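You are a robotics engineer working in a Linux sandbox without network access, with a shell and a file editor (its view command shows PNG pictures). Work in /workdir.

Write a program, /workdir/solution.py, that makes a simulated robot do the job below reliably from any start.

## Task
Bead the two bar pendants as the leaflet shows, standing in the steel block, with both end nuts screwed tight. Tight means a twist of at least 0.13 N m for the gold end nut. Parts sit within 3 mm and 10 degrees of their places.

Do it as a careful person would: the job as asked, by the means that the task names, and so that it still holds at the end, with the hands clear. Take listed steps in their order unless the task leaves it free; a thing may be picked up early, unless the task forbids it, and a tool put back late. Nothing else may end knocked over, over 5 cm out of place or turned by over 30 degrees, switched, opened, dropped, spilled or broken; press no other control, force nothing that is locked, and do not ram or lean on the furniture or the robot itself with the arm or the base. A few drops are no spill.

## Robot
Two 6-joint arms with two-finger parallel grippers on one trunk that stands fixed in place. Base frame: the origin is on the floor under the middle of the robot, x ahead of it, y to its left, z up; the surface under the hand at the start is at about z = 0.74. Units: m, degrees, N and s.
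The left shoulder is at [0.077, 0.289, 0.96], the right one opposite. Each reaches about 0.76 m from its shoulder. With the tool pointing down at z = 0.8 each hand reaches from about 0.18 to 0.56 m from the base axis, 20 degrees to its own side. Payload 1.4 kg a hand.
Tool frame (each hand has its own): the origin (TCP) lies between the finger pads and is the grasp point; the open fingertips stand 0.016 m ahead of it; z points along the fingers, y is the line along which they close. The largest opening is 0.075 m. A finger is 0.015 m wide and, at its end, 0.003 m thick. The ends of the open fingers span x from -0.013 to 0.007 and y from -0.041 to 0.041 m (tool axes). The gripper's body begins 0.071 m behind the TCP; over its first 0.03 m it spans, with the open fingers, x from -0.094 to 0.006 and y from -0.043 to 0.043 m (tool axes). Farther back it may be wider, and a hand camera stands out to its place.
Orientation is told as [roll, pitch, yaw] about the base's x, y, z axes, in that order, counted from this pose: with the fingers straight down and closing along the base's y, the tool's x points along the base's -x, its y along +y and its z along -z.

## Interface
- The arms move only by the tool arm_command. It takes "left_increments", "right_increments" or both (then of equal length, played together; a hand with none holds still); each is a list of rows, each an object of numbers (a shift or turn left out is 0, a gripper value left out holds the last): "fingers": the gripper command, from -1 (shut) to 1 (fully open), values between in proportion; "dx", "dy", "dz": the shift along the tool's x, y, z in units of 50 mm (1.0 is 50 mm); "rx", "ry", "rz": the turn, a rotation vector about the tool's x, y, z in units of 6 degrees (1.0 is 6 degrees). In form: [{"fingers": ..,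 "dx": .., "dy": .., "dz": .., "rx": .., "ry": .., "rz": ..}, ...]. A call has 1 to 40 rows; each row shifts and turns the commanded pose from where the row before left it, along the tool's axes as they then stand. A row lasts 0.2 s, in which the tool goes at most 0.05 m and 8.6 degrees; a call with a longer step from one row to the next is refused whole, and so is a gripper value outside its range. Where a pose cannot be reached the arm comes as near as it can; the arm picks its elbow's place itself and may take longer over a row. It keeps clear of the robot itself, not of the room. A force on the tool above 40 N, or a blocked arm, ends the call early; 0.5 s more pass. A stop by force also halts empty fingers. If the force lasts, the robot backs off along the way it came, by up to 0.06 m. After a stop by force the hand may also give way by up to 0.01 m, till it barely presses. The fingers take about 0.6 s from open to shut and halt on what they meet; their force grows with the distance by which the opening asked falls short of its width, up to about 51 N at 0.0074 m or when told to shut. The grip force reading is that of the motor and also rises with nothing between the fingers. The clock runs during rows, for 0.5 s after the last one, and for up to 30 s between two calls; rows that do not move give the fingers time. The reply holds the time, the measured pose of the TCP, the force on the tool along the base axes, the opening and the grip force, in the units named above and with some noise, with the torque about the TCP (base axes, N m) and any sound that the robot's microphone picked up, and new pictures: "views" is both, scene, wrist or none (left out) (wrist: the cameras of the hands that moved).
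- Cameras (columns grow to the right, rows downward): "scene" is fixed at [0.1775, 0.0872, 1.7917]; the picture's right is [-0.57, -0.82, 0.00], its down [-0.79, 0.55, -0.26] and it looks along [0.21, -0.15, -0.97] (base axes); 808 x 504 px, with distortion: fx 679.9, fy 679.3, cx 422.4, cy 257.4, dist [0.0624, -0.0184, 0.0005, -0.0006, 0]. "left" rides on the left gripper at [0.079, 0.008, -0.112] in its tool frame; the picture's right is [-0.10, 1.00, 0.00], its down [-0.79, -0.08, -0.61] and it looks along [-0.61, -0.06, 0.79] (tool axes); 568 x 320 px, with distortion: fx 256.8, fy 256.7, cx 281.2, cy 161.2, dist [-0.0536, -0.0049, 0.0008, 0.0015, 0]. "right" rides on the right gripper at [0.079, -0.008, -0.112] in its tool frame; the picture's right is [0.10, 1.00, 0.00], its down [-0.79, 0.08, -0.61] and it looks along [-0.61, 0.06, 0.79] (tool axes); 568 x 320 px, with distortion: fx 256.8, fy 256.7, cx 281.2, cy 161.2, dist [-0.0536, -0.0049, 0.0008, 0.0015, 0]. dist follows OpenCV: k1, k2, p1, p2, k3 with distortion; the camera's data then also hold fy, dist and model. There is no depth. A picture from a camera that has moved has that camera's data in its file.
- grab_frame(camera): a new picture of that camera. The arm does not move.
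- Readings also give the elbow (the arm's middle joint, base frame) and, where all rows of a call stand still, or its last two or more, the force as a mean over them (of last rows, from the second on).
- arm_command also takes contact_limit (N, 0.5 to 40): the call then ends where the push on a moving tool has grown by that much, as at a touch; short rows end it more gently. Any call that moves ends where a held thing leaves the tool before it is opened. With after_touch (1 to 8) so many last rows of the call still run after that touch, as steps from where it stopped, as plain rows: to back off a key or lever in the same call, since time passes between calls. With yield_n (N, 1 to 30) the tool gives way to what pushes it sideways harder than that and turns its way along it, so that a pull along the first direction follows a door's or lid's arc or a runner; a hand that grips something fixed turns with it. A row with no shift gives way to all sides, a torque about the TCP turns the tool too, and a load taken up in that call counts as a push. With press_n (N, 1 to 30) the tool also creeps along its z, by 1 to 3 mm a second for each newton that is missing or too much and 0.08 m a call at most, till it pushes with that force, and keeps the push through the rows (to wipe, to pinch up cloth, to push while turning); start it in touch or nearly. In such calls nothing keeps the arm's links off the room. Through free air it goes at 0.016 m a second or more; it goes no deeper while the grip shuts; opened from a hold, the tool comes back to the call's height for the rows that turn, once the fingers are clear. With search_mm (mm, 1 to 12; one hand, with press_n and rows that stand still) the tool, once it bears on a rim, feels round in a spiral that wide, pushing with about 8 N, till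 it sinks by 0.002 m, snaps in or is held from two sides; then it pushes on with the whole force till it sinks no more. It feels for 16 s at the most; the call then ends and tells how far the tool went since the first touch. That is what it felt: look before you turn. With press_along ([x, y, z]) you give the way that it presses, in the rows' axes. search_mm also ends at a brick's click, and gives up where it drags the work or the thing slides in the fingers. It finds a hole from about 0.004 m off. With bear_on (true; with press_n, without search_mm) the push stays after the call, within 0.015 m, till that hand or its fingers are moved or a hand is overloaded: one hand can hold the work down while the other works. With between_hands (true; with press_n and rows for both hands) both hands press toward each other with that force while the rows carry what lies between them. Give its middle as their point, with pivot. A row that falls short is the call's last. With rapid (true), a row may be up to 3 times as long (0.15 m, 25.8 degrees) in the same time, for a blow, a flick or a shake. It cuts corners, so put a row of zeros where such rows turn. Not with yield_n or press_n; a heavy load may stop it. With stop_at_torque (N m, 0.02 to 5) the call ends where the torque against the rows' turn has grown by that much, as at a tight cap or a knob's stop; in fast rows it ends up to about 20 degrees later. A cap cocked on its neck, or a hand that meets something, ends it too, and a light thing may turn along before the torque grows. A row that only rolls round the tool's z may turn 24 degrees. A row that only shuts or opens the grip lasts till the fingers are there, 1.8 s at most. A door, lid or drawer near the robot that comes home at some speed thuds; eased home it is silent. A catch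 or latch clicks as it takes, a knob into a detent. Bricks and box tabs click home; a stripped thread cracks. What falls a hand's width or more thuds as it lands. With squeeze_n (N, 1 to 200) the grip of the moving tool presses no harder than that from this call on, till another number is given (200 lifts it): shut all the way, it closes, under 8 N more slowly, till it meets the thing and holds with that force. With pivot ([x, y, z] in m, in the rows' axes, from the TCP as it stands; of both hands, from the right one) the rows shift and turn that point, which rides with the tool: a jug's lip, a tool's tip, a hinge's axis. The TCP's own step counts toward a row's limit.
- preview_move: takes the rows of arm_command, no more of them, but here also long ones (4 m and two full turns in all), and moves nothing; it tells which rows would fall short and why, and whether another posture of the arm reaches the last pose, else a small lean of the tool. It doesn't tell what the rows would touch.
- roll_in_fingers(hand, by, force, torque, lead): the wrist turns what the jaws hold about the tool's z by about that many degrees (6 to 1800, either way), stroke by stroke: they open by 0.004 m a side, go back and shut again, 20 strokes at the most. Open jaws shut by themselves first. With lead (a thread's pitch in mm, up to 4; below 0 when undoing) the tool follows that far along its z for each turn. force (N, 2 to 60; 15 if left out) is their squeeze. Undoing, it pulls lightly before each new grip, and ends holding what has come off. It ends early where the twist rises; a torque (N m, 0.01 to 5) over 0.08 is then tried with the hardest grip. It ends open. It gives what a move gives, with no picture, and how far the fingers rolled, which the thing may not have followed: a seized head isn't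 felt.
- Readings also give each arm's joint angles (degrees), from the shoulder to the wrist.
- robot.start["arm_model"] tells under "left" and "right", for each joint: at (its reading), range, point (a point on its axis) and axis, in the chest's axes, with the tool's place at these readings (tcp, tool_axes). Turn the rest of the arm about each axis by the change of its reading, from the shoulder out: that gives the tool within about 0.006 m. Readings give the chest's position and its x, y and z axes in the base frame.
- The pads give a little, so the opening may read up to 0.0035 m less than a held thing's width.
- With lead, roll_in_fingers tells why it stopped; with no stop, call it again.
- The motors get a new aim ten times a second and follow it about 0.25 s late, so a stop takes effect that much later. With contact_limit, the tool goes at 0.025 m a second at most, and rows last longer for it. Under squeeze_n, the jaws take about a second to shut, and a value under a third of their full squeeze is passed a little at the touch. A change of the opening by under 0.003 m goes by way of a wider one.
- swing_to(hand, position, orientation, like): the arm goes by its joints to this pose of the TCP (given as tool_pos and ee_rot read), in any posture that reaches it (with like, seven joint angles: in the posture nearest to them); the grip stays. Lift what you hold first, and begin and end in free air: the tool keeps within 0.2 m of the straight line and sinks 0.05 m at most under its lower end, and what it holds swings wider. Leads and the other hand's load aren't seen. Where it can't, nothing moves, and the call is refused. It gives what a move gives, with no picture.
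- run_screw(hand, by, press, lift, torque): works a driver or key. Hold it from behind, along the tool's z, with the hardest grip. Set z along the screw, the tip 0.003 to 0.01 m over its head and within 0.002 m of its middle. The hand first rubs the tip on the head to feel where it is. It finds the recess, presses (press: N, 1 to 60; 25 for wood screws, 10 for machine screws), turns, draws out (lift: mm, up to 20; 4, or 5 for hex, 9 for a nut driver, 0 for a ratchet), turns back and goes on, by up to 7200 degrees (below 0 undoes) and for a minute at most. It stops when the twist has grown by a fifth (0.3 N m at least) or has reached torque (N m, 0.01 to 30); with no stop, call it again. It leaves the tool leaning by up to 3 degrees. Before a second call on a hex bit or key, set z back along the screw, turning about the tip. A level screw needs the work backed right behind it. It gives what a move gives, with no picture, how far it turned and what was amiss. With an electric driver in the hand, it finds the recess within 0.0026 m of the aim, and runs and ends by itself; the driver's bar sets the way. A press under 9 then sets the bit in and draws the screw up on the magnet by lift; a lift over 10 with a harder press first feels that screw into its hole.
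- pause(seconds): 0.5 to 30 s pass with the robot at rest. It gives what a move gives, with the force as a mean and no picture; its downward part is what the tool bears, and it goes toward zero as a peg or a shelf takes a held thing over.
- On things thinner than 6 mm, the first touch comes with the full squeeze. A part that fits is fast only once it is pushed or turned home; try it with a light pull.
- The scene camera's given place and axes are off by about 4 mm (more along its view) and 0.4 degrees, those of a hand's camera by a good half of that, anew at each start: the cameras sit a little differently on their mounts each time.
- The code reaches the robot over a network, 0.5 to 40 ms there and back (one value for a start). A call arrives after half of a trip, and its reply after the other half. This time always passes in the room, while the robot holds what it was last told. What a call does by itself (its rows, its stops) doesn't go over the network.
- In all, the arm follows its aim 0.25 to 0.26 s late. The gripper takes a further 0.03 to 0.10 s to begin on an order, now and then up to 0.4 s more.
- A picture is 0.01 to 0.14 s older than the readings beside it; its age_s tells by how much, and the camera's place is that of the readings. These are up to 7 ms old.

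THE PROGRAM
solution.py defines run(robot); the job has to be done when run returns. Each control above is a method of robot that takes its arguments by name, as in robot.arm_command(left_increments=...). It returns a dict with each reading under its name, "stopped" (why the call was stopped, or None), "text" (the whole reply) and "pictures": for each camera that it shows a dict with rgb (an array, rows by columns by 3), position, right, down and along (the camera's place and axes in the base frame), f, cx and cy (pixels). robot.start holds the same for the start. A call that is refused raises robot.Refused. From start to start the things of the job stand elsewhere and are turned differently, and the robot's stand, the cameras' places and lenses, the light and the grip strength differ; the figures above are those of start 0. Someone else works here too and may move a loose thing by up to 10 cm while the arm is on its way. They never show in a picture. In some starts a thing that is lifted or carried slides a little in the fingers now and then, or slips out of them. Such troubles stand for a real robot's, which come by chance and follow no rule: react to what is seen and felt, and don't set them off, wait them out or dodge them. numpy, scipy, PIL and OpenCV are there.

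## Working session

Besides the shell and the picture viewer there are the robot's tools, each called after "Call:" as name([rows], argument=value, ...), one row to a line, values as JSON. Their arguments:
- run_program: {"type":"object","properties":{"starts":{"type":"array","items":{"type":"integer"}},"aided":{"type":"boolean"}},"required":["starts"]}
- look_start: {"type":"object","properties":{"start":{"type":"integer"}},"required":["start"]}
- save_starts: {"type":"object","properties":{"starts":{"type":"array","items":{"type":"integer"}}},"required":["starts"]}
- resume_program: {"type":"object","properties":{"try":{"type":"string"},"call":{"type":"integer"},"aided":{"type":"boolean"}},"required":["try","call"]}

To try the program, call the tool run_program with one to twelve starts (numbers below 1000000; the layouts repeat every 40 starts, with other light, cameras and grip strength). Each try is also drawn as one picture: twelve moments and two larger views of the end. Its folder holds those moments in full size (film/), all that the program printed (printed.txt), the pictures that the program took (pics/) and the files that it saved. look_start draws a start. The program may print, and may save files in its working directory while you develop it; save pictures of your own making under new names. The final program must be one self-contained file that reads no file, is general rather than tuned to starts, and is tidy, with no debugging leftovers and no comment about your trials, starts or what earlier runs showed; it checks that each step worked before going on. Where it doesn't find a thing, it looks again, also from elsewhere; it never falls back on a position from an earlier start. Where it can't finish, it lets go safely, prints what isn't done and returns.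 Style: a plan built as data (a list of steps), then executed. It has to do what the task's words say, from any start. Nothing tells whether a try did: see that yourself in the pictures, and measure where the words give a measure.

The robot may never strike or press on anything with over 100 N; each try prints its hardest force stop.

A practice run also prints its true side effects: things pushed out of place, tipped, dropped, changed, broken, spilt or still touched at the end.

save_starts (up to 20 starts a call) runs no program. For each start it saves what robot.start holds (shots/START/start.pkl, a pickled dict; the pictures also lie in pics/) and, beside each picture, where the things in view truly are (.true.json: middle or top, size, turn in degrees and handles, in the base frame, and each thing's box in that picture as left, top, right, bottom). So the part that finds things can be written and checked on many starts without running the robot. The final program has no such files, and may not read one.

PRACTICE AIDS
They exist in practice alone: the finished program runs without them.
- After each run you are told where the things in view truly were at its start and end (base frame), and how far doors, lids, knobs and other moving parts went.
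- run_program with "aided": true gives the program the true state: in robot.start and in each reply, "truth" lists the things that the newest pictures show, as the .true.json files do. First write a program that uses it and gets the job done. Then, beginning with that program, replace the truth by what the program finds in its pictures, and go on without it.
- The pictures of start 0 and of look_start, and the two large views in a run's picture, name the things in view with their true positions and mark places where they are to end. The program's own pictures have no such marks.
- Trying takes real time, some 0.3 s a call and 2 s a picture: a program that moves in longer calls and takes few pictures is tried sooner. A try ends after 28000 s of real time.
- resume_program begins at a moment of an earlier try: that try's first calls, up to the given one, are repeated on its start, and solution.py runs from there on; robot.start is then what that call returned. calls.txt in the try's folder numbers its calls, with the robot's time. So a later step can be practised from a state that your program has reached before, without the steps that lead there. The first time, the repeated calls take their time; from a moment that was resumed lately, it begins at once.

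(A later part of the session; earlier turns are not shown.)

```bash
cd /workdir && cat src/30_fixtures.py src/35_parts.py
```

```text
# ---------------------------------------------------------------- board, block and stand

TABLE_Z, BOARD_Z, STAND_Z, BLOCK_Z = 0.74, 0.75, 0.7642, 0.776
BOARD_HALF = np.array([0.11, 0.31])
STAND_HALF = np.array([0.016, 0.05])
BLOCK_HALF = np.array([0.032, 0.065])
SLOT_HALF = np.array([0.0024, 0.0065])
STAND_ON_BOARD = np.array([0.05, -0.2003, 0])
BLOCK_ON_BOARD = np.array([0.01, 0, 0])
SLOT_Y = {"left": 0.035, "right": -0.035}
BARS_IN_STAND = np.array([[0, 0.03, STAND_Z], [0, -0.03, STAND_Z]])
PINS = np.array([[x, y, BOARD_Z + 0.004] for x in (-0.055, 0, 0.055)
                 for y in (0.126, 0.174, 0.222, 0.27) if x < 0.05 or y > 0.2])
CORNERS = np.array([[-1, -1], [1, -1], [1, 1], [-1, 1]])
FIRST_BLOCK_EDGE = 40

# Rounded edges show a little off the box: (outward, upward) for near top, far top and foot.
BOARD_TRIM = np.array([[-0.8, -1.9], [0.3, -1.2], [0.2, 1.9]]) / 1000
STAND_TRIM = np.array([[-0.2, 0.0], [-0.15, 0.3], [-0.3, 0.4]]) / 1000
BLOCK_TRIM = np.array([[-0.25, -0.7], [-0.15, 0.0], [0.25, 0.7]]) / 1000


class Box:
    """An upright box; place is (x, y, yaw)."""

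    def __init__(self, place, half, foot, top, trim=np.zeros((3, 2))):
        self.place, self.half, self.foot, self.top = np.array(place, float), half, foot, top
        self.R, self.trim = rot_z(place[2]), trim

    def point(self, local):
        return flat(self.place) + np.asarray(local) @ self.R.T

    def local(self, points):
        return (points - flat(self.place)) @ self.R

    def place_of(self, offset):
        """The place of a box that stands in line with this one."""
        return self.point([*offset[:2], self.place[2]])

    def corners(self, z, trim=(0, 0)):
        return self.point(np.c_[CORNERS * (self.half + trim[0]), np.full(4, z + trim[1])])

    def outside(self, points):
        """Level distance from the footprint; below zero inside it."""
        return box_distance(abs(self.local(points)[..., :2]) - self.half)

    def distance(self, points):
        return box_distance(np.stack([self.outside(points), points[..., 2] - self.top], -1))

    def edges(self, eye):
        """The edges that show from a place, each with the rise of brightness across it."""
        near, far, foot = map(self.corners, (self.top, self.top, self.foot), self.trim)
        if self.foot == self.top:
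            return [(far[i - 1], far[i], 1) for i in range(4)]
        facing = [np.cross(far[i] - far[i - 1], UP) @ (eye - far[i]) > 0 for i in range(4)]
        edges = []
        for i in range(4):
            if facing[i]:
                edges += [(near[i - 1], near[i], -1), (foot[i - 1], foot[i], 1)]
            else:
                edges.append((far[i - 1], far[i], int(self.foot == TABLE_Z)))
            if facing[i] != facing[i - 1]:
                edges.append((foot[i - 1], far[i - 1], 0))
        return edges

    def hides(self, points, eye, margin=0.002):
        start = self.local(points)
        way = self.local(eye) - start + 1e-9
        a = (np.r_[-self.half, self.foot] - margin - start) / way
        b = (np.r_[self.half, self.top] + margin - start) / way
        enter, leave = np.minimum(a, b).max(-1), np.maximum(a, b).min(-1)
        return (enter < leave) & (leave > 0)


class Fixtures:
    """The board with the bars' stand on it, and the block."""

    def __init__(self, board, block=None):
        self.board = Box(board, BOARD_HALF, TABLE_Z, BOARD_Z, BOARD_TRIM)
        self.stand = Box(self.board.place_of(STAND_ON_BOARD), STAND_HALF, BOARD_Z, STAND_Z, STAND_TRIM)
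        if block is None:
            block = self.board.place_of(BLOCK_ON_BOARD)
        self.block = Box(block, BLOCK_HALF, BOARD_Z, BLOCK_Z, BLOCK_TRIM)
        self.slots = {side: Box(self.block.place_of([0, y]), SLOT_HALF, BLOCK_Z, BLOCK_Z)
                      for side, y in SLOT_Y.items()}

    def slot(self, side):
        return self.slots[side].point(UP * BLOCK_Z)

    def ground(self, points):
        """Height of the surface on which a part at these places rests."""
        z = np.full(np.shape(points)[:-1], TABLE_Z)
        for box in (self.board, self.stand, self.block):
            z = np.where(box.outside(points) < 0.0035, box.top, z)
        return z

    def edge_points(self, view, empty_slots=(), gap=4):
        """Points on the edges that a view shows: places, directions, rises, edge numbers."""
        boxes = [self.board, self.stand, self.block] + [self.slots[s] for s in empty_slots]
        t = np.linspace(0, 1, 100)
        rows = [np.zeros((0, 8))]
        for k, box in enumerate(boxes):
            for i, (a, b, rise) in enumerate(box.edges(view.p)):
                line = a + t[:, None] * (b - a)
                steps = norm(np.diff(view.project(line), axis=0)) * (view.depth(line[1:]) > 0.03)
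                run = np.r_[0, np.cumsum(steps)]
                if run[-1] < 6:
                    continue
                n = max(1, int((run[-1] - 4) / gap))
                share = np.interp(2 + (np.arange(n) + 0.5) / n * (run[-1] - 4), run, t)
                line = a + share[:, None] * (b - a)
                seen = view.shows(line)
                for other in (self.stand, self.block):
                    if other is not box and k < 3:
                        seen &= ~other.hides(line, view.p)
                rows.append(np.c_[line, np.tile([*unit(b - a), rise, 20 * k + i], (n, 1))][seen])
        rows = np.vstack(rows)
        points = rows[:, :3]
        along = unit(view.project(points + 1e-4 * rows[:, 3:6]) - view.project(points))
        return points, along, rows[:, 6], rows[:, 7].astype(int)


def edge_field(view, blur=1.5):
    """The picture's gradient, nearly of unit length on any clear edge."""
    grey = cv2.GaussianBlur(np.log(view.rgb.astype(np.float32) + 20).mean(2), (0, 0), blur)
    field = np.dstack([cv2.Sobel(grey, cv2.CV_32F, 1, 0), cv2.Sobel(grey, cv2.CV_32F, 0, 1)]) / 8
    field *= ~view.hidden[..., None]
    field[[0, -1]] = field[:, [0, -1]] = 0
    return field / (norm(field)[..., None] + 0.006)


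def edge_support(field, uv, along):
    gradient = sample(field, uv)
    return (gradient ** 2).sum(-1) - 2 * (gradient * along).sum(-1) ** 2


def rough_turn(view, fixtures, span=32):
    """The turn of the camera that best lays the fixtures' edges on the picture's."""
    whole = copy.copy(view)
    whole.hidden = np.zeros_like(view.hidden)
    points, along, _, edge = fixtures.edge_points(whole, gap=6)
    field, steps = edge_field(view), np.arange(-span, span + 1, 2.0) / view.f[0]
    best, turn = -np.inf, np.zeros(3)
    for roll in np.radians([-4.5, -3, -1.5, 0, 1.5, 3, 4.5]):
        turns = np.array([[a, b, roll] for a in steps for b in steps])
        uv = view.pixels((points - view.p) @ view.R @ Rotation.from_rotvec(turns).as_matrix())
        score = edge_support(field, uv, along) @ (1.0 + (edge >= FIRST_BLOCK_EDGE))
        if score.max() > best:
            best, turn = score.max(), turns[score.argmax()]
    return view.R @ turn


def fit_fixtures(view, fixtures, prior, reaches, empty_slots=(), start=np.zeros(9)):
    """Fit the camera's pose (six numbers) and the block's place (three) to a picture."""
    def outline(d):
        now = Fixtures(fixtures.board.place, fixtures.block.place + start[6:] + d[6:])
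        points, along, rise, edge = now.edge_points(view.nudged(start + d), empty_slots)
        on_block = edge >= FIRST_BLOCK_EDGE
        in_block = now.block.local(points[on_block])

        def pixels(e):
            place = fixtures.block.place + start[6:] + e[6:]
            points[on_block] = flat(place) + in_block @ rot_z(place[2]).T
            return view.nudged(start + e).project(points)

        return pixels, along, rise, edge

    d, information, fits = fit_edges(view.light, outline, prior, reaches)
    return start + d, information, fits


def board_guesses(view, count=3):
    """The likeliest places of the board in a picture: a dark slab, with the orange stand on it."""
    cell, half = 0.004, 96
    x, y = np.meshgrid(np.arange(-0.15, 1.02, cell), np.arange(-0.75, 0.75, cell), indexing="ij")
    plane = np.dstack([x, y, np.full_like(x, BOARD_Z)])
    logs = np.log(sample(view.rgb.astype(np.float32), view.project(plane)) + 20)
    seen = view.shows(plane).astype(np.uint8)

    def slopes(image, seen=None):
        image = cv2.GaussianBlur(image.astype(np.float32), (0, 0), 1.2)
        field = np.dstack([cv2.Sobel(image, cv2.CV_32F, 1, 0), cv2.Sobel(image, cv2.CV_32F, 0, 1)]) / 8
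        if seen is not None:
            field *= cv2.erode(seen, np.ones((7, 7)))[..., None] / (norm(field)[..., None] + 0.02)
        return field

    field = np.dstack([slopes(-logs.mean(2), seen), slopes(logs[..., 0] - logs[..., 2], seen)])
    patch = np.dstack([*np.mgrid[-half:half + 1, -half:half + 1] * cell, np.zeros((2 * half + 1,) * 2)])
    yaws, scores = np.radians(np.arange(-24, 24.1, 1.5)), []
    for yaw in yaws:
        fixtures = Fixtures([0, 0, yaw])
        board, stand = (np.clip(0.5 - box.outside(patch) / cell, 0, 1)
                        for box in (fixtures.board, fixtures.stand))
        scores.append(cv2.matchTemplate(field, np.dstack([slopes(board), slopes(stand)]), cv2.TM_CCORR))
    scores, guesses = np.array(scores), []
    for _ in range(count):
        k, i, j = np.unravel_index(scores.argmax(), scores.shape)
        guesses.append(np.array([x[i + half, 0], y[0, j + half], yaws[k]]))
        scores[:, max(i - 8, 0):i + 9, max(j - 8, 0):j + 9] = -np.inf
    return guesses
# ---------------------------------------------------------------- beads, nuts and bars

def rings(profile, count=40):
    """Points on a turned shape about z, from (radius, height) pairs in mm."""
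    a = np.linspace(0, 2 * np.pi, count, endpoint=False)
    return np.vstack([np.c_[r * np.cos(a), r * np.sin(a), np.full(count, z)] for r, z in profile]) / 1000


def skin(profile):
    """Rows of point, normal, area and zone on a turned shape, from (radius, height, zone) in mm."""
    rows = []
    for (r0, z0, zone), (r1, z1, _) in zip(profile, profile[1:]):
        length = np.hypot(r1 - r0, z1 - z0)
        n = max(1, round(length / 0.7))
        for t in (np.arange(n) + 0.5) / n:
            radius = r0 + t * (r1 - r0)
            count = max(4, int(2 * np.pi * radius))
            rows.append(np.c_[rings([(radius, z0 + t * (z1 - z0))], count),
                              unit(rings([(z1 - z0, r0 - r1)], count)),
                              np.tile([length * radius / n / count, zone], (count, 1))])
    return np.vstack(rows)


SIDE, FACE, LINER, BORE = range(4)
DOME = [(6.5 * np.cos(a), 1.5 + 6.5 * np.sin(a)) for a in np.linspace(0, 1.5, 8)]
Kind = namedtuple("Kind", "points half width squeeze skin")
BEAD = Kind(rings([(r, s * z) for r, z in ((5.3, 6), (6.4, 5.5), (7.1, 4.4), (7.4, 2)) for s in (-1, 1)]),
            0.006, 0.0137, 15,
            skin([(0, -6, BORE), (2.1, -6, LINER), (3.4, -6, FACE), (5.8, -6, SIDE), (6.7, -5.2, SIDE),
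                  (7.2, -3, SIDE), (7.4, 0, SIDE), (7.2, 3, SIDE), (6.7, 5.2, SIDE), (5.8, 6, FACE),
                  (3.4, 6, LINER), (2.1, 6, BORE), (0, 6, BORE)]))
NUT = Kind(rings([(6.5, -8)] + DOME), 0.008, 0.0124, 20,
           skin([(0, -8, BORE), (2.1, -8, FACE), (6.3, -8, SIDE), (6.5, -7.6, SIDE)]
                + [(r, z, SIDE) for r, z in DOME]))
BAR = Kind(rings([(7, -4.5), (7, 4.5)]), 0.0045, 0.013, 30, None)
TIP = Kind(rings([(1.5, -7.5), (1.5, -2.3), (0.9, -1.5)], 16), 0.003, 0.003, 0, None)
TAB_HALF, TAB_LENGTH, BAR_HEIGHT = np.array([0.002, 0.006, 0]), 0.012, 0.064
BAR_PIECES = [rings([(7, 4.5)]), rings([(1.5, 4.5), (1.5, 16)]),
              np.array(list(product((-2, 2), (-6, 6), (-16.5, -4.5)))) / 1000]
RESTING_TILTS = (0, 90, 129)


class Part:
    """A bead (named by its colour), a nut, or a bar, whose middle is taken to be its collar's."""

    def __init__(self, name, centre, axis=UP):
        self.name, self.centre, self.axis = name, np.array(centre, float), np.array(axis, float)
        self.kind = {"nut": NUT, "bar": BAR, "tip": TIP}.get(name, BEAD)
        self.inspected = False

    def moved(self, centre, axis=None):
        return Part(self.name, centre, self.axis if axis is None else axis)

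    def resting(self, floor, tilt=0, azimuth=0):
        """The part at its place, at rest on a floor with its axis tilted toward an azimuth."""
        part = self.moved(self.centre, rot_z(np.radians(azimuth)) @ rot_y(np.radians(tilt)) @ UP)
        return part.moved(flat(self.centre) + (floor + part.depth) * UP)

    @property
    def tilt(self):
        return angle_between(self.axis, UP)

    @property
    def points(self):
        return self.centre + self.kind.points @ turn_between(UP, self.axis).T

    @property
    def pieces(self):
        """Convex pieces whose outlines show in a picture."""
        more = BAR_PIECES if self.kind is BAR else []
        return [self.points] + [self.centre + piece @ turn_between(UP, self.axis).T for piece in more]

    @property
    def depth(self):
        """How far its lowest point is below its middle."""
        return self.centre[2] - np.vstack(self.pieces)[:, 2].min()

    def balls(self):
        """Balls (x, y, z, radius) that take up its room."""
        balls = [np.r_[self.centre, 0.008]]
        if self.kind is BAR:
            balls += [np.r_[self.centre + h * self.axis, 0.004] for h in np.arange(0.008, 0.06, 0.005)]
        return balls


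def silhouette(view, points, gap=1.5):
    """Evenly spaced points on the outline of a convex shape, and its directions in the picture."""
    uv = view.project(points)
    loop = cv2.convexHull(uv.astype(np.float32), returnPoints=False)[:, 0]
    loop = np.r_[loop, loop[0]]
    run = np.r_[0, np.cumsum(norm(np.diff(uv[loop], axis=0)))]
    at = np.linspace(0, run[-1], max(12, int(run[-1] / gap)), endpoint=False)
    line = np.array([np.interp(at, run, c) for c in points[loop].T]).T
    uv = view.project(line)
    return line, unit(np.roll(uv, -1, 0) - np.roll(uv, 1, 0))


def circle(centre, axis, radius, count=16):
    return centre + rings([(1000 * radius, 0)], count) @ turn_between(UP, axis).T


def line_support(lines, uv, along):
    """How well the edges at pixel places run along given directions, from -1 to 1."""
    found, (x, y) = sample(lines, uv), np.moveaxis(along, -1, 0)
    return found[..., 0] * (x * x - y * y) + found[..., 1] * 2 * x * y


def likeness(view, part, shifts):
    """How well a picture shows a part's outline and bore, at each of many shifts from its place."""
    line, along = map(np.vstack, zip(*(silhouette(view, piece) for piece in part.pieces)))
    places = line + shifts[:, None]
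    seen = view.shows(places)
    support = line_support(view.lines, view.project(places), along)
    score = (support * seen).sum(1) / (0.7 * seen.sum(1) + 0.3 * len(line))
    facing = part.axis @ unit(view.p - part.centre)
    if part.kind is BEAD and abs(facing) > (0.3 if part.tilt < 15 else 0.6):
        end = part.centre + np.sign(facing) * BEAD.half * part.axis
        bore, liner, face = (sample(view.logs, view.project(circle(end, part.axis, r) + shifts[:, None])).mean(2)
                             for r in (0.0011, 0.0029, 0.0045))
        score += (0.25 * np.tanh((liner - bore) / 0.15).mean(1)
                  + 0.15 * np.tanh((liner - face) / 0.15).mean(1)) * view.shows(end + shifts)
    return score


def level_ways(view, place):
    """Level shifts that move a place by one unit across the line of sight."""
    ray = unit(place - view.p)
    ahead = unit(flat(ray))
    return np.array([ahead / max(-ray[2], 0.25), np.cross(UP, ahead)])


def search(view, part, spans, ways=None):
    """The part, shifted within spans along two ways to where it best fits a picture; and its likeness."""
    ways = level_ways(view, part.centre) if ways is None else ways
    best = np.zeros(2)
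    for reach, step in ((spans, 0.0005), ((0.0005, 0.0005), 0.000125)):
        grid = best + np.array(list(product(*(np.arange(-r, r + 1e-6, step) for r in reach))))
        score = likeness(view, part, grid @ ways) - 0.04 * norm(grid / spans) ** 2
        best = grid[score.argmax()]
    return part.moved(part.centre + best @ ways), score.max()


def shading_misfit(view, part):
    """What is left of a part's picture when each zone is given a colour, shaded by its normals."""
    rows, turn = part.kind.skin, turn_between(UP, part.axis).T
    points, normals = part.centre + rows[:, :3] @ turn, rows[:, 3:6] @ turn
    facing = normals @ unit(view.p - part.centre)
    weight = np.sqrt(np.where((facing > 0.25) & view.shows(points), facing * rows[:, 6], 1e-9))[:, None]
    terms = np.c_[normals, rows[:, 7:] == np.arange(4)] * weight
    seen = sample(view.matt, view.project(points)) * weight
    left = seen - terms @ np.linalg.lstsq(terms, seen, rcond=1e-3)[0]
    return (left ** 2).sum() / (weight ** 2).sum()


def resting_fits(views, part, floor):
    """(score, part) for each way in which a bead or a nut can rest, upright first."""
    ways = [(0, 0)] + list(product(RESTING_TILTS[1:], range(0, 360, 15)))
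    fits = []
    for tilt, azimuth in ways:
        found = [search(view, part.resting(floor, tilt, azimuth), (0.004, 0.004)) for view in views]
        scores = [score - 0.4 * np.log(shading_misfit(view, seen) + 0.001)
                  for view, (seen, score) in zip(views, found)]
        fits.append((np.mean(scores), found[0][0].moved(np.mean([seen.centre for seen, _ in found], 0))))
    return fits
```

```bash
cd /workdir && cat src/37_survey.py src/40_arm.py
```

```text
# ---------------------------------------------------------------- finding the loose parts

# Against the grey board: logs of red over green, of blue over green, and of brightness.
COLOURS = {"red": (0.44, -0.05, -0.24), "green": (-0.16, -0.2, -0.32), "blue": (-0.03, 0.29, -0.23),
           "yellow": (0.13, -0.51, -0.09), "white": (0.01, -0.03, 0.3), "black": (0.09, -0.07, -0.45),
           "pink": (0.38, 0.12, 0.03), "purple": (0.16, 0.27, -0.11), "nut": (0.11, -0.25, 0.07)}
SURVEY_HALF = np.array([0.27, 0.48])
NEAREST_X = 0.15


def worth(view, fixtures, places):
    """How much a picture tells about places: near ones count more, hidden and far ones not at all."""
    seen = view.shows(places, 8)
    for box in (fixtures.block, fixtures.stand):
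        seen &= ~box.hides(places, view.p)
    weight = np.minimum(0.2 / norm(places - view.p), 1.2) ** 3
    return weight * seen * (weight > 0.05)


def board_grey(view, fixtures):
    """The board's colour in a picture, or None if too little of it shows."""
    grid = product(np.linspace(-0.1, 0.1, 15), np.linspace(-0.3, 0.3, 41), [BOARD_Z])
    spots = fixtures.board.point(np.array(list(grid)))
    spots = spots[worth(view, fixtures, spots) > 0]
    return np.median(sample(view.logs, view.project(spots)), 0) if len(spots) > 20 else None


def colour_at(view, centre):
    ray = unit(centre - view.p)
    disc = np.vstack([circle(centre, ray, radius, count)
                      for radius, count in ((0.0015, 6), (0.003, 12), (0.0042, 16), (0.0053, 20))])
    red, green, blue = np.median(sample(view.logs, view.project(disc)), 0) - view.grey
    return np.array([red - green, blue - green, (red + green + blue) / 3])


def colour_misfit(colour, name):
    usual = np.array(COLOURS[name])
    return (((colour - usual) / ([0.04, 0.04, 0.15] + abs(usual) * [0.15, 0.15, 0])) ** 2).sum()


def has_colour(view, part):
    """Whether a part shows in its own colour, and in no other that fits much better."""
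    colour = colour_at(view, part.centre)
    misfit = colour_misfit(colour, part.name)
    log("colour", part.name, colour, round(misfit, 1), min((round(colour_misfit(colour, n), 1), n) for n in COLOURS))
    return misfit < min(colour_misfit(colour, name) for name in COLOURS) + 8


def round_support(view, centres, radius=0.0072):
    """How well a picture shows the outline of a ball at each of many places."""
    local = (centres - view.p) @ view.R
    across = unit(np.cross(local, [0, 1, 0]))
    middle = view.pixels(local)
    u, v = ((view.pixels(local + radius * way) - middle)[:, None] for way in (across, unit(np.cross(local, across))))
    a = np.linspace(0, 2 * np.pi, 20, endpoint=False)[:, None]
    lines = cv2.GaussianBlur(view.lines * ~view.hidden[..., None], (0, 0), 0.7)
    return line_support(lines, middle[:, None] + np.cos(a) * u + np.sin(a) * v,
                        unit(np.cos(a) * v - np.sin(a) * u)).mean(1)


def round_places(views, fixtures, count=22):
    """The places where the pictures best agree on something round and of a bead's size."""
    x, y = np.meshgrid(*(np.arange(-half, half, 0.0015) for half in SURVEY_HALF), indexing="ij")
    grid = fixtures.board.point(np.dstack([x, y, 0 * x]))
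    grid[..., 2] = fixtures.ground(grid) + 0.0065
    total, weights = np.zeros_like(x), np.zeros_like(x)
    for view in views:
        weight, support = worth(view, fixtures, grid), np.zeros_like(x)
        support[weight > 0] = round_support(view, grid[weight > 0])
        total += weight * cv2.dilate(support, np.ones((3, 3)))
        weights += weight
    score = total / (weights + 0.15) * (grid[..., 0] > NEAREST_X) * (fixtures.stand.outside(grid) > 0.004)
    peaks = (score >= cv2.dilate(score, np.ones((13, 13)))) & (score > 0.08)
    return grid[peaks][np.argsort(-score[peaks])[:count]]


def sighting(views, fixtures, place):
    """The likeness, middle and colour of the bead or nut that best fits all pictures near a place."""
    weights = np.array([worth(view, fixtures, place) for view in views])
    views, weights = [view for view, weight in zip(views, weights) if weight], weights[weights > 0]
    if not views:
        return 0, place, np.zeros(3)
    steps = np.arange(-0.007, 0.0071, 0.001)
    shifts, floor, fits = np.array(list(product(steps, steps, [0]))), float(fixtures.ground(place)), []
    for name in ("bead", "nut"):
        part = Part(name, place).resting(floor)
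        maps = [likeness(view, part, shifts).reshape(len(steps), -1) for view in views]
        score = sum(w * (0.3 * m + 0.7 * cv2.dilate(m, np.ones((3, 3)))) for w, m in zip(weights, maps))
        fits.append((score.max() / (weights.sum() + 0.03), part.centre + shifts[score.argmax()]))
    score, centre = max(fits, key=lambda fit: fit[0])
    return score, centre, np.average([colour_at(view, centre) for view in views], 0, weights)


def find_parts(views, fixtures, names):
    """Share the names of the parts that should lie about among the places that show one."""
    sightings = []
    for seen in sorted((sighting(views, fixtures, place) for place in round_places(views, fixtures)),
                       key=lambda seen: -seen[0]):
        if all(norm(flat(seen[1] - other[1])) > 0.011 for other in sightings):
            sightings.append(seen)
    gain = np.array([[10 * min(score, 0.7) - 2 - colour_misfit(colour, name) / 4 for name in names]
                     for score, _, colour in sightings]).reshape(-1, len(names)).clip(0)
    log("survey", *(f"{names[j]}:{sightings[i][0]:.2f}/{gain[i, j]:.1f}" for i, j in zip(*linear_sum_assignment(-gain))))
    return [Part(names[j], sightings[i][1]).resting(float(fixtures.ground(sightings[i][1])))
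            for i, j in zip(*linear_sum_assignment(-gain)) if gain[i, j] > 0]
# ---------------------------------------------------------------- where the hands truly are

class Calibration:
    """Kalman estimate of both arms' errors and of the block's place, refined by every picture."""

    OFFSET, SAG, PLAY, LOCAL = slice(0, 6), slice(6, 10), slice(10, 16), slice(16, 22)
    TOOL, ROOT, SIZE = slice(22, 28), slice(28, 34), 34
    USUAL = np.radians(np.r_[np.zeros(6), 0.05, 0.05, 0.4, 1.0, -0.11, [-0.03] * 5, np.zeros(16), -0.9, 0])
    SPREAD = np.r_[np.radians([0.3, 0.3, 0.3, 2.5, 1.5, 2, 0.03, 0.08, 0.2, 0.5] + [0.03] * 6),
                   np.radians([0.06, 0.06, 0.06, 0.1, 0.1, 0.1]),
                   [0.0007] * 3, np.radians([0.3] * 3), [0.004] * 3, np.radians([0.2, 0.3, 0.6])]

    def __init__(self):
        self.index = {hand: np.arange(self.SIZE) + i * self.SIZE for i, hand in enumerate(HANDS)}
        self.start_over(np.zeros(3))

    def start_over(self, board):
        """Know nothing but the board's place."""
        self.board = board
        self.x = np.r_[self.USUAL, self.USUAL, Fixtures(board).block.place]
        self.P = np.diag(np.r_[self.SPREAD, self.SPREAD, 0.002, 0.002, 0.015] ** 2)
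        for axis in (0, 1):
            both = [index[self.ROOT][axis] for index in self.index.values()]
            self.P[np.ix_(both, both)] += 0.015 ** 2
        self.seen_at = {}

    def fixtures(self):
        return Fixtures(self.board, self.x[-3:])

    def bend(self, hand, q, play, e):
        return (e[self.OFFSET] + e[self.LOCAL] + e[self.PLAY] * play
                + np.r_[0, e[self.SAG] * gravity_load(hand, q), 0])

    def true_pose(self, hand, q, play, e=None):
        e = self.x[self.index[hand]] if e is None else e
        p, R = forward(hand, q + self.bend(hand, q, play, e))
        tool, root = e[self.TOOL], e[self.ROOT]
        tip = rot(root[3:])
        return BASE[hand] + root[:3] + tip @ (p + R @ tool[:3] - BASE[hand]), tip @ R @ rot(tool[3:])

    def joints_for(self, hand, pose, play=0.0):
        """The joint readings at which the tool truly has this pose."""
        e = self.x[self.index[hand]]
        tool, root = e[self.TOOL], e[self.ROOT]
        tip = rot(root[3:]).T
        R = tip @ pose[1] @ rot(tool[3:]).T
        q = inverse(hand, (BASE[hand] + tip @ (pose[0] - root[:3] - BASE[hand]) - R @ tool[:3], R))
        return q - self.bend(hand, q - self.bend(hand, q, play, e), play, e)

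    def forget(self, hand, q):
        """The local part of the error fades as the arm leaves the place of its last picture."""
        moved = norm(q - self.seen_at.get(hand, q))
        self.seen_at[hand] = q
        keep = 0.97 * np.exp(-moved / 0.3)
        i = self.index[hand][self.LOCAL]
        self.x[i] *= keep
        self.P[i] *= keep
        self.P[:, i] *= keep
        self.P[i, i] += (1 - keep ** 2) * self.SPREAD[self.LOCAL] ** 2

    def camera_pose(self, arm, e=None):
        p, R = self.true_pose(arm.hand, arm.q, arm.play, e)
        return p + R @ arm.mount[0], R @ arm.mount[1]

    def touched(self, arm, point, z):
        """Learn from a point of the tool being at a known height."""
        def height(e):
            p, R = self.true_pose(arm.hand, arm.q, arm.play, e)
            return p[2] + R[2] @ point

        self.forget(arm.hand, arm.q)
        index, slopes = self.index[arm.hand], np.zeros(len(self.x))
        now = height(self.x[index])
        slopes[index] = [(height(self.x[index] + step) - now) / 1e-5 for step in 1e-5 * np.eye(self.SIZE)]
        gain = self.P @ slopes / (slopes @ self.P @ slopes + 0.0004 ** 2)
        self.x += gain * (z - now)
        self.P -= np.outer(gain, slopes @ self.P)

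    def locate(self, arm, view, empty_slots):
        """Pose a hand's picture by the fixtures in it, and learn from it. Tells what share fitted."""
        index = self.index[arm.hand]
        self.forget(arm.hand, arm.q)
        view.p, view.R = self.camera_pose(arm)
        slopes = np.zeros((9, len(self.x)))
        slopes[6:, -3:] = np.eye(3)
        for i, step in zip(index, 1e-5 * np.eye(self.SIZE)):
            p, R = self.camera_pose(arm, self.x[index] + step)
            spin = R @ view.R.T
            slopes[:6, i] = np.r_[p - view.p, spin[2, 1], spin[0, 2], spin[1, 0]] / 1e-5
        prior = slopes @ self.P @ slopes.T
        fixtures = self.fixtures()
        doubt = np.sqrt(np.trace(prior[3:6, 3:6])) * view.f[0]
        result = None
        if doubt < 6:
            result = fit_fixtures(view, fixtures, prior, (5, 3, 2, 2), empty_slots)
        if result is None or result[2].sum() < 0.6 * len(result[2]):
            turn = rough_turn(view, fixtures, 32 if doubt > 6 else 12)
            loose = prior + np.diag([0.003] * 3 + [0.02] * 3 + [0] * 3) ** 2
            result = fit_fixtures(view, fixtures, loose, (8, 6, 4, 3, 2, 2), empty_slots,
                                  np.r_[0, 0, 0, turn, 0, 0, 0])
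        d, information, fits = result
        view.fits = fits
        if fits.sum() < max(25, (0.55 if doubt < 6 else 0.72) * len(fits)):
            return 0.0
        gain = self.P @ slopes.T @ np.linalg.solve(np.eye(9) + information @ prior, information)
        if doubt < 6:
            self.x += self.P @ slopes.T @ np.linalg.solve(prior, d)
        else:
            self.x += gain @ d
        self.P -= gain @ slopes @ self.P
        self.P = (self.P + self.P.T) / 2
        view.p, view.R = self.camera_pose(arm)
        return fits.mean()


# ---------------------------------------------------------------- moving an arm

TRAVEL_Z = 0.9
STILL = [{"dx": 0.0}]
TRUNK_CORNER = np.array([0.164, 0.855])
BULKY_POINTS = np.array([[0.086, y, -0.117, 0.017] for y in (-0.008, 0.008)]
                        + [[x, s * y, z, 0.004] for s in (-1, 1) for x, y, z in (
                            (0.007, 0.035, 0.016), (0.007, 0.057, -0.055), (-0.092, 0.057, -0.055),
                            (0.007, 0.045, -0.1), (-0.092, 0.045, -0.1))])


def finger_command(opening):
    return float(np.clip(2 * opening / MAX_OPENING - 1, -1, 1))


class Arm:
    """One arm, moved to true poses, with the friction of its joints fed forward."""

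    FRICTION = np.radians([0.22, 0.75, 0.55, 0.43, 0.4, 0.33])
    STIFFNESS = np.array([80.0, 80, 80, 10, 10, 10])
    PLAY_WIDTH = np.radians(0.1)
    STRETCHED = np.radians(-36)
    SHOULDER, WRIST = np.array([0, 1, 0, 0, 0, 0]), np.array([0, 0, 0, 1, 1, 0])

    def __init__(self, robot, hand, calibration):
        self.robot, self.hand, self.calibration = robot, hand, calibration
        self.mount = nominal_mount(hand)
        self.mount_doubt = np.diag([0.002, 0.0015, 0.0025] + [0.004] * 3) ** 2
        self.q, self.play = None, np.zeros(6)
        self.read(robot.start)
        self.aim, self.anchored = None, False

    def read(self, reply):
        """Take over the readings; joint angles and tool pose together give finer joint angles."""
        hand = self.hand
        coarse = np.delete(reply[hand + "_joint angles"], 2)
        coarse = np.radians(coarse - JOINT_ZEROS) * JOINT_SIGNS[hand]
        turn = Rotation.from_euler("xyz", reply[hand + "_ee_rot"], degrees=True).as_matrix()
        p, R = forward(hand, coarse)
        weight = np.array([10.0] * 3 + [1.0] * 3)
        miss = np.r_[reply[hand + "_tool_pos"] - p, rot_vector(turn @ DOWN @ R.T)] * weight
        slopes = jacobian(hand, coarse) * weight[:, None]
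        q = coarse + np.linalg.solve(slopes.T @ slopes + np.eye(6), slopes.T @ miss)
        if self.q is not None:
            self.play = np.clip(self.play + (q - self.q) / self.PLAY_WIDTH, -1, 1)
        self.q, self.reply = q, reply
        self.opening = reply[hand + "_opening"]

    @property
    def pose(self):
        return self.calibration.true_pose(self.hand, self.q, self.play)

    @property
    def lag(self):
        """How far each joint is behind its aim."""
        return inverse(self.hand, self.aim) - self.q

    def place(self, point):
        """Where a point of the tool is."""
        p, R = self.pose
        return p + R @ point

    def reaches(self, pose, margin=5.0):
        """Whether a pose is so many degrees inside the joints' limits, and clear of the trunk."""
        q = self.calibration.joints_for(self.hand, pose)
        points, _, R = chain(self.hand, q)
        if (min((q - JOINT_LOW).min(), (JOINT_HIGH - q).min()) < np.radians(margin)
                or norm(points[4] - pose[0]) > 0.06 or norm(flat(points[3] - BASE[self.hand])) < 0.2):
            return False
        beyond = (points[4] + BULKY_POINTS[:, :3] @ R.T)[:, ::2] - TRUNK_CORNER
        return bool((box_distance(beyond) > BULKY_POINTS[:, 3] + 0.001 * margin).all())

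    def eased(self, pose):
        """A pose near this one, at its height, that is well in reach."""
        base = BASE[self.hand]
        easy = (flat(base) + 0.36 * unit(flat(pose[0] - base)) + UP * pose[0][2],
                attitude(self.bearing(pose[0]), 15))
        trials = (between(pose, easy, t) for t in np.arange(0, 1, 0.04))
        return next((trial for trial in trials if self.reaches(trial)), easy)

    def way_up(self, pose):
        """Poses from a low pose up to the height of travel."""
        p, R = pose
        heights = [z for z in p[2] + np.array([0.012, 0.035, 0.07, 0.11]) if z < TRAVEL_Z - 0.01]
        way = [(flat(p) + UP * z, R) for z in heights + [max(TRAVEL_Z, p[2])]]
        return [self.eased(step) if step[0][2] > p[2] + 0.02 else step for step in way]

    def bearing(self, point):
        way = point - BASE[self.hand]
        return np.degrees(np.arctan2(way[1], way[0]))

    def anchor(self):
        """Give the motors an aim that is known: the pose that they are at."""
        self.aim = forward(self.hand, self.q)
        angles = Rotation.from_matrix(self.aim[1] @ DOWN).as_euler("xyz", degrees=True)
        try:
            self.read(self.robot.swing_to(hand=self.hand, position=self.aim[0].tolist(),
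                                          orientation=angles.tolist()))
            self.anchored = True
        except self.robot.Refused:
            self.anchored = False

    def row_to(self, q):
        """Rows that take the motors' aim to these joint angles; the robot rounds them as here."""
        goal = forward(self.hand, q)
        start = self.aim
        n = int(max(norm(goal[0] - start[0]) / 0.048, norm(rot_vector(goal[1] @ start[1].T)) / 0.145)) + 1
        rows = []
        for i in range(n):
            p, R = between(start, goal, (i + 1) / n)
            shift = ((p - self.aim[0]) @ self.aim[1]).round(4)
            turn = np.degrees(rot_vector(self.aim[1].T @ R)).round(2)
            rows.append(dict(zip(("dx", "dy", "dz", "rx", "ry", "rz"), np.r_[shift / 0.05, turn / 6].tolist())))
            self.aim = self.aim[0] + self.aim[1] @ shift, self.aim[1] @ rot(np.radians(turn))
        return rows

    def send(self, rows, look=False, **options):
        """Play rows; tells whether all of them ran."""
        if look:
            rows = rows + STILL
        for first in range(0, len(rows), 40):
            views = "wrist" if look and first + 40 >= len(rows) else "none"
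            reply = self.robot.arm_command(**{self.hand + "_increments": rows[first:first + 40]},
                                           views=views, **options)
            self.read(reply)
            if reply["stopped"] or "as far as the arm can" in reply["text"]:
                self.anchor()
                return False
        return True

    def move(self, rows, look=False):
        """Play rows, and wait for a stretched arm, which is slow to come to rest."""
        if inverse(self.hand, self.aim)[2] > self.STRETCHED:
            return self.send(rows, look)
        done = self.send(rows + 2 * STILL)
        for _ in range(8):
            before = self.q
            self.send(STILL)
            if abs(self.q - before).max() < np.radians(0.1):
                break
        return self.send([], look) and done

    def give(self, q, force):
        """How far the joints must be aimed past these angles for the tool to push with a force."""
        return jacobian(self.hand, q)[:3].T @ force / self.STIFFNESS

    def follow(self, poses, step=0.03, turn=6.0, opening=None, push=0 * UP, look=False):
        """Move the tool along straight lines through true poses, pushing with a force."""
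        hand, model = self.hand, self.calibration
        path, last = [], self.pose
        for pose in poses:
            angle = np.degrees(norm(rot_vector(pose[1] @ last[1].T)))
            n = int(max(norm(pose[0] - last[0]) / step, angle / turn)) + 1
            path += [between(last, pose, (i + 1) / n) for i in range(n)]
            last = pose
        slack = model.x[model.index[hand]][model.PLAY]
        link, rows, travel = self.q + slack * self.play, [], np.zeros(6)
        for pose in path:
            goal = model.joints_for(hand, pose)
            change, link = goal - link, goal
            travel = np.where(change * travel > 0, travel + change, change)
            give = self.give(goal, push)
            way = np.clip((travel + give) / np.radians(0.04), -1, 1)
            if not rows:
                rows += self.row_to(self.q + give + 0.7 * self.FRICTION * way)
            rows += self.row_to(goal + give + (self.FRICTION - slack) * way)
        if opening is not None:
            rows[0]["fingers"] = finger_command(opening)
        return self.move(rows, look)

    def go(self, *poses, **options):
        """Move through free air."""
        if not self.follow(poses, **options):
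            raise Trouble(f"the {self.hand} arm was stopped on its way")
        if not self.anchored:
            self.anchor()

    def travel(self, goal, **options):
        """Go up, across and down to a pose."""
        up, down = self.way_up(self.pose), self.way_up(goal)[::-1]
        ends = []
        for p, R in (up[-1], down[0]):
            yaw, lean = yaw_and_lean(R)
            ends.append(np.r_[p, (yaw - self.bearing(p) + 180) % 360 - 180, lean])
        change = abs(ends[1] - ends[0])
        count = int(max(norm(change[:3]) / 0.038, norm(change[3:]) / 7)) + 1
        across = [self.eased((v[:3], attitude(self.bearing(v[:3]) + v[3], v[4])))
                  for v in np.linspace(*ends, count + 1)[1:-1]]
        self.go(*up, *across, *down, goal, step=0.042, turn=8.3, **options)

    def change_for(self, point, place):
        """Turns of the shoulder and the wrist alone that take a point of the tool to a place."""
        used, change = np.flatnonzero(self.SHOULDER + self.WRIST), np.zeros(6)
        for _ in range(3):
            p, R = self.calibration.true_pose(self.hand, self.q + change, self.play)
            slopes = jacobian(self.hand, self.q + change)
            slopes = slopes[:3] + np.cross(slopes[3:].T, R @ point).T
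            change[used] += np.linalg.solve(slopes[:, used], place - p - R @ point)
        return change

    def turn_joints(self, change, steps=2, look=False):
        """Turn some joints; the others stay, held by their friction alone."""
        way = np.sign(change)
        lag = self.lag * way
        lag = way * np.where(lag > 0.4 * self.FRICTION, np.minimum(lag, 2.5 * self.FRICTION), 0.8 * self.FRICTION)
        rows = [self.row_to(self.q + lag + change * (i + 1) / steps) for i in range(steps)]
        return self.move(sum(rows, []), look)

    def relax(self, look=False):
        """Stop pushing."""
        self.turn_joints(np.zeros(6), 1, look)

    def line_up(self, point, place, within=0.0005):
        """Turn the wrist till the shoulder alone would take a point of the tool to a place."""
        for _ in range(5):
            change = self.change_for(point, place) * self.WRIST
            miss = abs(change) * norm(jacobian(self.hand, self.q)[:3].T)
            log("    line up", miss[3:5] * np.sign(change[3:5]) * 1e3, np.degrees(self.lag))
            if norm(miss) < within:
                break
            self.turn_joints(change * (miss > 0.4 * within))

    def lower(self, point, z, look=False):
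        """Take a point of the tool toward a height by the shoulder alone; tells the height reached."""
        place = self.place(point)
        lever = np.cross(jacobian(self.hand, self.q)[3:, 1], place - chain(self.hand, self.q)[0][0])
        self.turn_joints(self.SHOULDER * (z - place[2]) / lever[2], int(abs(z - place[2]) / 0.004) + 1, look)
        return self.place(point)[2]

    def come_down(self, point, place, beyond, within=0.0005):
        """From just above, take a point of the tool through a place; tells how far below it got."""
        self.line_up(point, place, 0.002)
        self.lower(point, place[2] + 0.004)
        self.line_up(point, place, within)
        z = self.lower(point, place[2] - beyond)
        log("    down", (self.place(point) - place) * 1e3, np.degrees(self.lag))
        return place[2] - z

    def push_about(self, point, place, forces):
        """With the shoulder bearing down toward a place, push with one force after another."""
        goal, rows = self.q + self.change_for(point, place), []
        for force in forces:
            give = self.give(goal, force) * [1, 0, 0, 1, 1, 1]
            rows += self.row_to(goal + give + self.SHOULDER * (self.give(goal, force * UP) + self.FRICTION))
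        self.move(rows)

    def fingers(self, opening, look=False, **options):
        self.send([{"fingers": finger_command(opening)}] + STILL, look, **options)

    def picture(self):
        """The newest picture, posed in the tool frame, with the hand marked."""
        pictures = self.reply.get("pictures") or {}
        if self.hand not in pictures:
            pictures = self.robot.grab_frame(camera=self.hand)["pictures"]
        view = View(pictures[self.hand]).at(*self.mount)
        view.hidden = cover(view, hand_hulls(self.opening), 4)
        return view

    def learn_mount(self):
        """Find where the camera sits from a picture of the open, empty fingers."""
        view = self.picture()
        first = np.trace(self.mount_doubt[:3, :3]) > 0.002 ** 2
        d, information, fits = fit_mount(view, self.opening, self.mount_doubt,
                                            (10, 8, 6, 4, 3, 2, 2) if first else (3, 2, 2))
        if fits.mean() > 0.7:
            view = view.nudged(d)
            self.mount = view.p, view.R
            self.mount_doubt = np.linalg.inv(np.linalg.inv(self.mount_doubt) + information)
        return fits.mean() > 0.7
```

```bash
cd /workdir && cat src/50_space.py src/55_choices.py
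```

```text
# ---------------------------------------------------------------- room for the hand

PAD_EDGE, FINGER_TIP = 0.0067, 0.0175
BODY_BOXES = np.array([[[-0.094, -0.045, -0.11], [0.007, 0.045, -0.066]],
                       [[0.0, -0.021, -0.133], [0.099, 0.021, -0.103]]])


def finger_section(z):
    """The far edge and the thickness of a finger at places along it."""
    along, far, thick = np.array(FINGER_SECTIONS[::-1]).T / 1000
    return np.interp(z, along, far), np.interp(z, along, thick)


def fingertip(R):
    """The lowest point of the fingertips' ends, midway between them, in the tool frame."""
    return np.array([0.0062 if R[2, 0] < 0 else -0.006, 0, FINGER_TIP])


def pad_point(R, height, shift):
    """The point of the pads that is at a height above the fingertips, a shift ahead of the middle."""
    up, corner = R[2], fingertip(R)
    x = -0.0028 * up[0] - shift
    return np.array([x, 0, corner[2] + (height - up[0] * (x - corner[0])) / up[2]])


class Space:
    """What stands in a hand's way: the fixtures, balls for small things, and the things around."""

    def __init__(self, fixtures, balls):
        self.fixtures = fixtures
        self.balls = np.vstack([np.c_[fixtures.board.point(PINS), np.full(len(PINS), 0.0025)], *balls])

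    def clearance(self, pose, narrow, wide, floor):
        """The least gap to the hand while it opens from narrow to wide; its tips may be on the floor."""
        p, R = pose
        centres, radii = (self.balls[:, :3] - p) @ R, self.balls[:, 3]
        x, y, z = centres.T
        far, thick = finger_section(z)
        gaps = [box_distance(np.c_[np.maximum(x - PAD_EDGE, 0.76 * (far - x)),
                                   np.maximum(narrow / 2 - abs(y), abs(y) - wide / 2 - thick),
                                   np.maximum(z - FINGER_TIP, -0.085 - z)]) - radii]
        gaps += [box_distance(np.maximum(low - centres, centres - high)) - radii - 0.003
                 for low, high in BODY_BOXES]
        fingers, body = self.hand_points(pose, narrow, wide)
        gaps.append(body[:, 2] - self.fixtures.ground(body) - 0.004)
        for box in (self.fixtures.board, self.fixtures.stand, self.fixtures.block):
            if box.top > floor + 0.002:
                gaps += [box.distance(fingers), box.distance(body) - 0.004]
        return np.hstack(gaps).min()

    @staticmethod
    def hand_points(pose, narrow, wide):
        """Points on the fingers' edges, and on the corners of the gripper's body and the camera."""
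        z = np.r_[np.arange(16, -31, -3), -40, -50, -65, -80] / 1000
        far, thick = finger_section(z)
        fingers = np.vstack([np.c_[PAD_EDGE + t * (far - PAD_EDGE), side * y, z] for side in (-1, 1)
                             for t in (0, 0.5, 1) for y in (narrow / 2 + 0 * z, wide / 2 + thick)])
        body = [corner for box in BODY_BOXES for corner in product(*box.T)]
        body += [(-0.09, side * (wide / 2 + 0.024), -0.055) for side in (-1, 1)]
        return pose[0] + fingers @ pose[1].T, pose[0] + np.array(body) @ pose[1].T

    def overhang(self, pose, wide, place):
        """How far the hand stands out past a place toward the leaflet or the things beside the board."""
        x, y, z = self.fixtures.board.local(np.vstack(self.hand_points(pose, 0, wide))).T
        at = self.fixtures.board.local(place)
        ahead = (x - 0.5 * (z - TABLE_Z)).max() - max(0.15, at[0] + 0.016)
        aside = (abs(y) * (z < TABLE_Z + 0.07)).max() - max(0.42, abs(at[1]) + 0.03)
        return max(ahead, aside, 0)

    def risk(self, arm, pose, narrow, wide, floor):
        """A cost for coming down to a pose: none with room to spare, infinite if it can't be done."""
        if not (arm.reaches(pose) and arm.reaches((pose[0] + 0.012 * UP, pose[1]))):
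            return np.inf
        gap = self.clearance(pose, narrow, wide, floor)
        if gap > 0:
            gap = min(gap, *(self.clearance(step, wide, wide, floor) for step in arm.way_up(pose)[1:]))
        if gap < 0:
            return np.inf
        return 8 * max(0, 1 - gap / 0.005) ** 2 + self.overhang(pose, wide, pose[0]) / 0.01


def cheapest(options, extra_cost):
    """Of (cost, option) pairs, the option that costs least once its extra cost is added; or None."""
    best, choice = np.inf, None
    for cost, option in sorted(options, key=lambda pair: pair[0]):
        if cost >= best:
            break
        cost += extra_cost(option)
        if cost < best:
            best, choice = cost, option
    return choice
# ---------------------------------------------------------------- choosing grips and places

Grip = namedtuple("Grip", "arm R point opening")
Hold = namedtuple("Hold", "arm part point axis")
LEANS = (-28, -22, -15, -7, 0, 6, 12, 17, 21, 25, 28, 33, 38, 42, 45)
STRINGING_LEANS = (11, 29)
TURNS = (0, 15, -15, 30, -30, 45, -45, 60, -60, 75, -75, 90, -90)
TURNING_SPOT = {"left": np.array([0.375, 0.27, BOARD_Z]), "right": np.array([0.375, -0.27, BOARD_Z])}


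def upright_lean(hold):
    """The lean of the tool at which the held part stands upright."""
    lean = np.degrees(np.arctan2(-hold.axis[0], -hold.axis[2]))
    return (lean + 80) % 180 - 80 if hold.part.kind is BEAD else lean


class Choices:
    """Ways to take a part toward one of the two slots, with the room as it is now."""

    def __init__(self, arms, fixtures, others, strung, side):
        self.arms, self.fixtures, self.side = arms, fixtures, side
        loose = [ball for part in others for ball in part.balls()]
        bars = {s: [np.r_[fixtures.slot(s) + h * UP, 0.009] for h in np.arange(0, 0.071, 0.01)]
                for s in HANDS if strung[s]}
        self.space = Space(fixtures, loose + sum(bars.values(), []))
        bars.pop(side, None)
        self.slot_space = Space(fixtures, loose + sum(bars.values(), []))
        self.spots = self.free_spots()
        self.known = {}

    def over_slot(self, hold, yaw=None):
        """The tool's axes for putting a held part on, or None if that can't be done as it is held."""
        arm, lean, slot = hold.arm, upright_lean(hold), self.fixtures.slot(self.side)
        if abs(hold.axis[1]) > 0.3 or not STRINGING_LEANS[0] < lean < STRINGING_LEANS[1]:
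            return None
        if hold.part.kind is BAR:
            heights = (0.005, 0.032)
            yaws = [yaw + np.degrees(self.fixtures.block.place[2]) + half for half in (0, 180)]
        else:
            heights = (0.036, BAR_HEIGHT + 0.022)
            yaws = [arm.bearing(slot) + turn for turn in TURNS[:7]]
        for R in (attitude(yaw, lean) for yaw in yaws):
            low, high = (pose_for(hold.point, slot + h * UP, R) for h in heights)
            if arm.reaches(high) and self.slot_space.risk(arm, low, 0.013, 0.024, BLOCK_Z) < 2:
                return R
        return None

    def free_spots(self):
        """Places on the board with nothing near them."""
        fixtures = self.fixtures
        grid = product(np.linspace(-0.084, 0.084, 7), np.linspace(-0.28, 0.28, 21), [BOARD_Z])
        spots = fixtures.board.point(np.array(list(grid)))
        balls = self.space.balls
        gap = (norm(flat(spots[:, None] - balls[:, :3])) - 2.5 * balls[:, 3]).min(1)
        return spots[(gap > 0.022) & (fixtures.block.outside(spots) > 0.03)
                     & (fixtures.stand.outside(spots) > 0.03)]

    def handy(self, spot):
        """Whether an arm could take an upright part straight from a spot to the slot."""
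        key = tuple(spot)
            ends = (spot + 0.01 * UP, self.fixtures.slot(self.side) + 0.09 * UP)
            self.known[key] = any(all(arm.reaches((p, attitude(arm.bearing(p), 22)), 7) for p in ends)
                                  for arm in self.arms.values())

    def put_down(self, hold):
        """(cost, place of the part's middle, the tool's axes) for putting a held part on the board.

        It is stood upright where the wrist allows, else laid where the next grip can do that.
        """
        arm, slot = hold.arm, self.fixtures.slot(self.side)
        by_ends = abs(hold.axis[1]) > 0.7
        options = []
        for lean in LEANS:
            tilt = 90 if by_ends else abs((upright_lean(hold) - lean + 180) % 360 - 180)
            stands = tilt < 27
            if not stands and abs(tilt - 90) > 20:
                continue
            cost = (tilt / 10 if stands else 8 + abs(tilt - 90) / 8) + abs(lean - 12) / 60
            for spot, turn in product(self.spots, TURNS[:1] + TURNS[3:5] + TURNS[7:9]):
                if stands:
                    away = 5 * norm(spot - slot) + 3 * (not self.handy(spot))
                else:
                    away = 15 * norm(spot - TURNING_SPOT[arm.hand])
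                options.append((cost + away + abs(turn) / 60, (cost + away, spot, turn, lean)))

        def placing(option):
            cost, spot, turn, lean = option
            R = attitude(arm.bearing(spot) + turn, lean)
            height = max(hold.part.moved(spot, R @ hold.axis).depth, R[2] @ (hold.point - fingertip(R)))
            return cost, spot + height * UP, R

        def risk(option):
            _, place, R = placing(option)
            return self.space.risk(arm, pose_for(hold.point, place, R), 0.013, 0.026, BOARD_Z)

        choice = cheapest(options, risk)
        return choice and placing(choice)

    def onward_cost(self, hold, yaw):
        """The cost of what must follow a grip."""
        bar = hold.part.kind is BAR
        key = (hold.arm.hand, round(upright_lean(hold)), abs(hold.axis[1]) > 0.7, bar and round(yaw))
            if self.over_slot(hold, yaw - np.degrees(self.fixtures.stand.place[2])) is not None:
                self.known[key] = 0
            else:
                placing = None if bar else self.put_down(hold)
                self.known[key] = 5 + placing[0] if placing else np.inf

    def grip(self, part, last_arm):
        """The best way to grip a part, or None."""
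        floor = float(self.fixtures.ground(part.centre))
        height = max(part.centre[2] - floor, 0.0055)
        options = []
        for arm in self.arms.values():
            bearing = arm.bearing(part.centre)
            turns = TURNS
            if part.tilt > 15:
                along = np.degrees(np.arctan2(part.axis[1], part.axis[0])) - bearing
                turns = (along + np.arange(0, 360, 90 if abs(part.tilt - 90) < 15 else 180) + 180) % 360 - 180
            for turn, lean, shift, opening in product(turns, LEANS, (0, 0.0025, -0.0025), (0.027, 0.022)):
                cost = (abs(lean - 20) / 12 + abs(turn) / 60 + abs(shift) / 0.003
                        + (opening < 0.025) + 0.3 * (arm is not last_arm))
                options.append((cost, (arm, bearing + turn, lean, shift, opening)))

        def grip_of(option):
            arm, yaw, lean, shift, opening = option
            R = attitude(yaw, lean)
            by_ends = abs(part.axis @ R[:, 1]) > 0.7
            return Grip(arm, R, pad_point(R, height, shift), opening + 0.003 * by_ends)

        def extra_cost(option):
            arm, R, point, opening = grip_of(option)
            pose = pose_for(point, flat(part.centre) + (floor + height) * UP, R)
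            cost = self.space.risk(arm, pose, part.kind.width, opening, floor)
            if cost == np.inf:
                return cost
            tips = pose[0] + (fingertip(R) + np.outer([-0.5, 0.5], [0, opening, 0])) @ R.T
            if floor == BOARD_Z:
                cost += np.clip(1 + self.fixtures.board.outside(tips).min() / 0.004, 0, 2) * 4
            return cost + self.onward_cost(Hold(arm, part, point, part.axis @ R), option[1])

        choice = cheapest(options, extra_cost)
        return choice and grip_of(choice)
```

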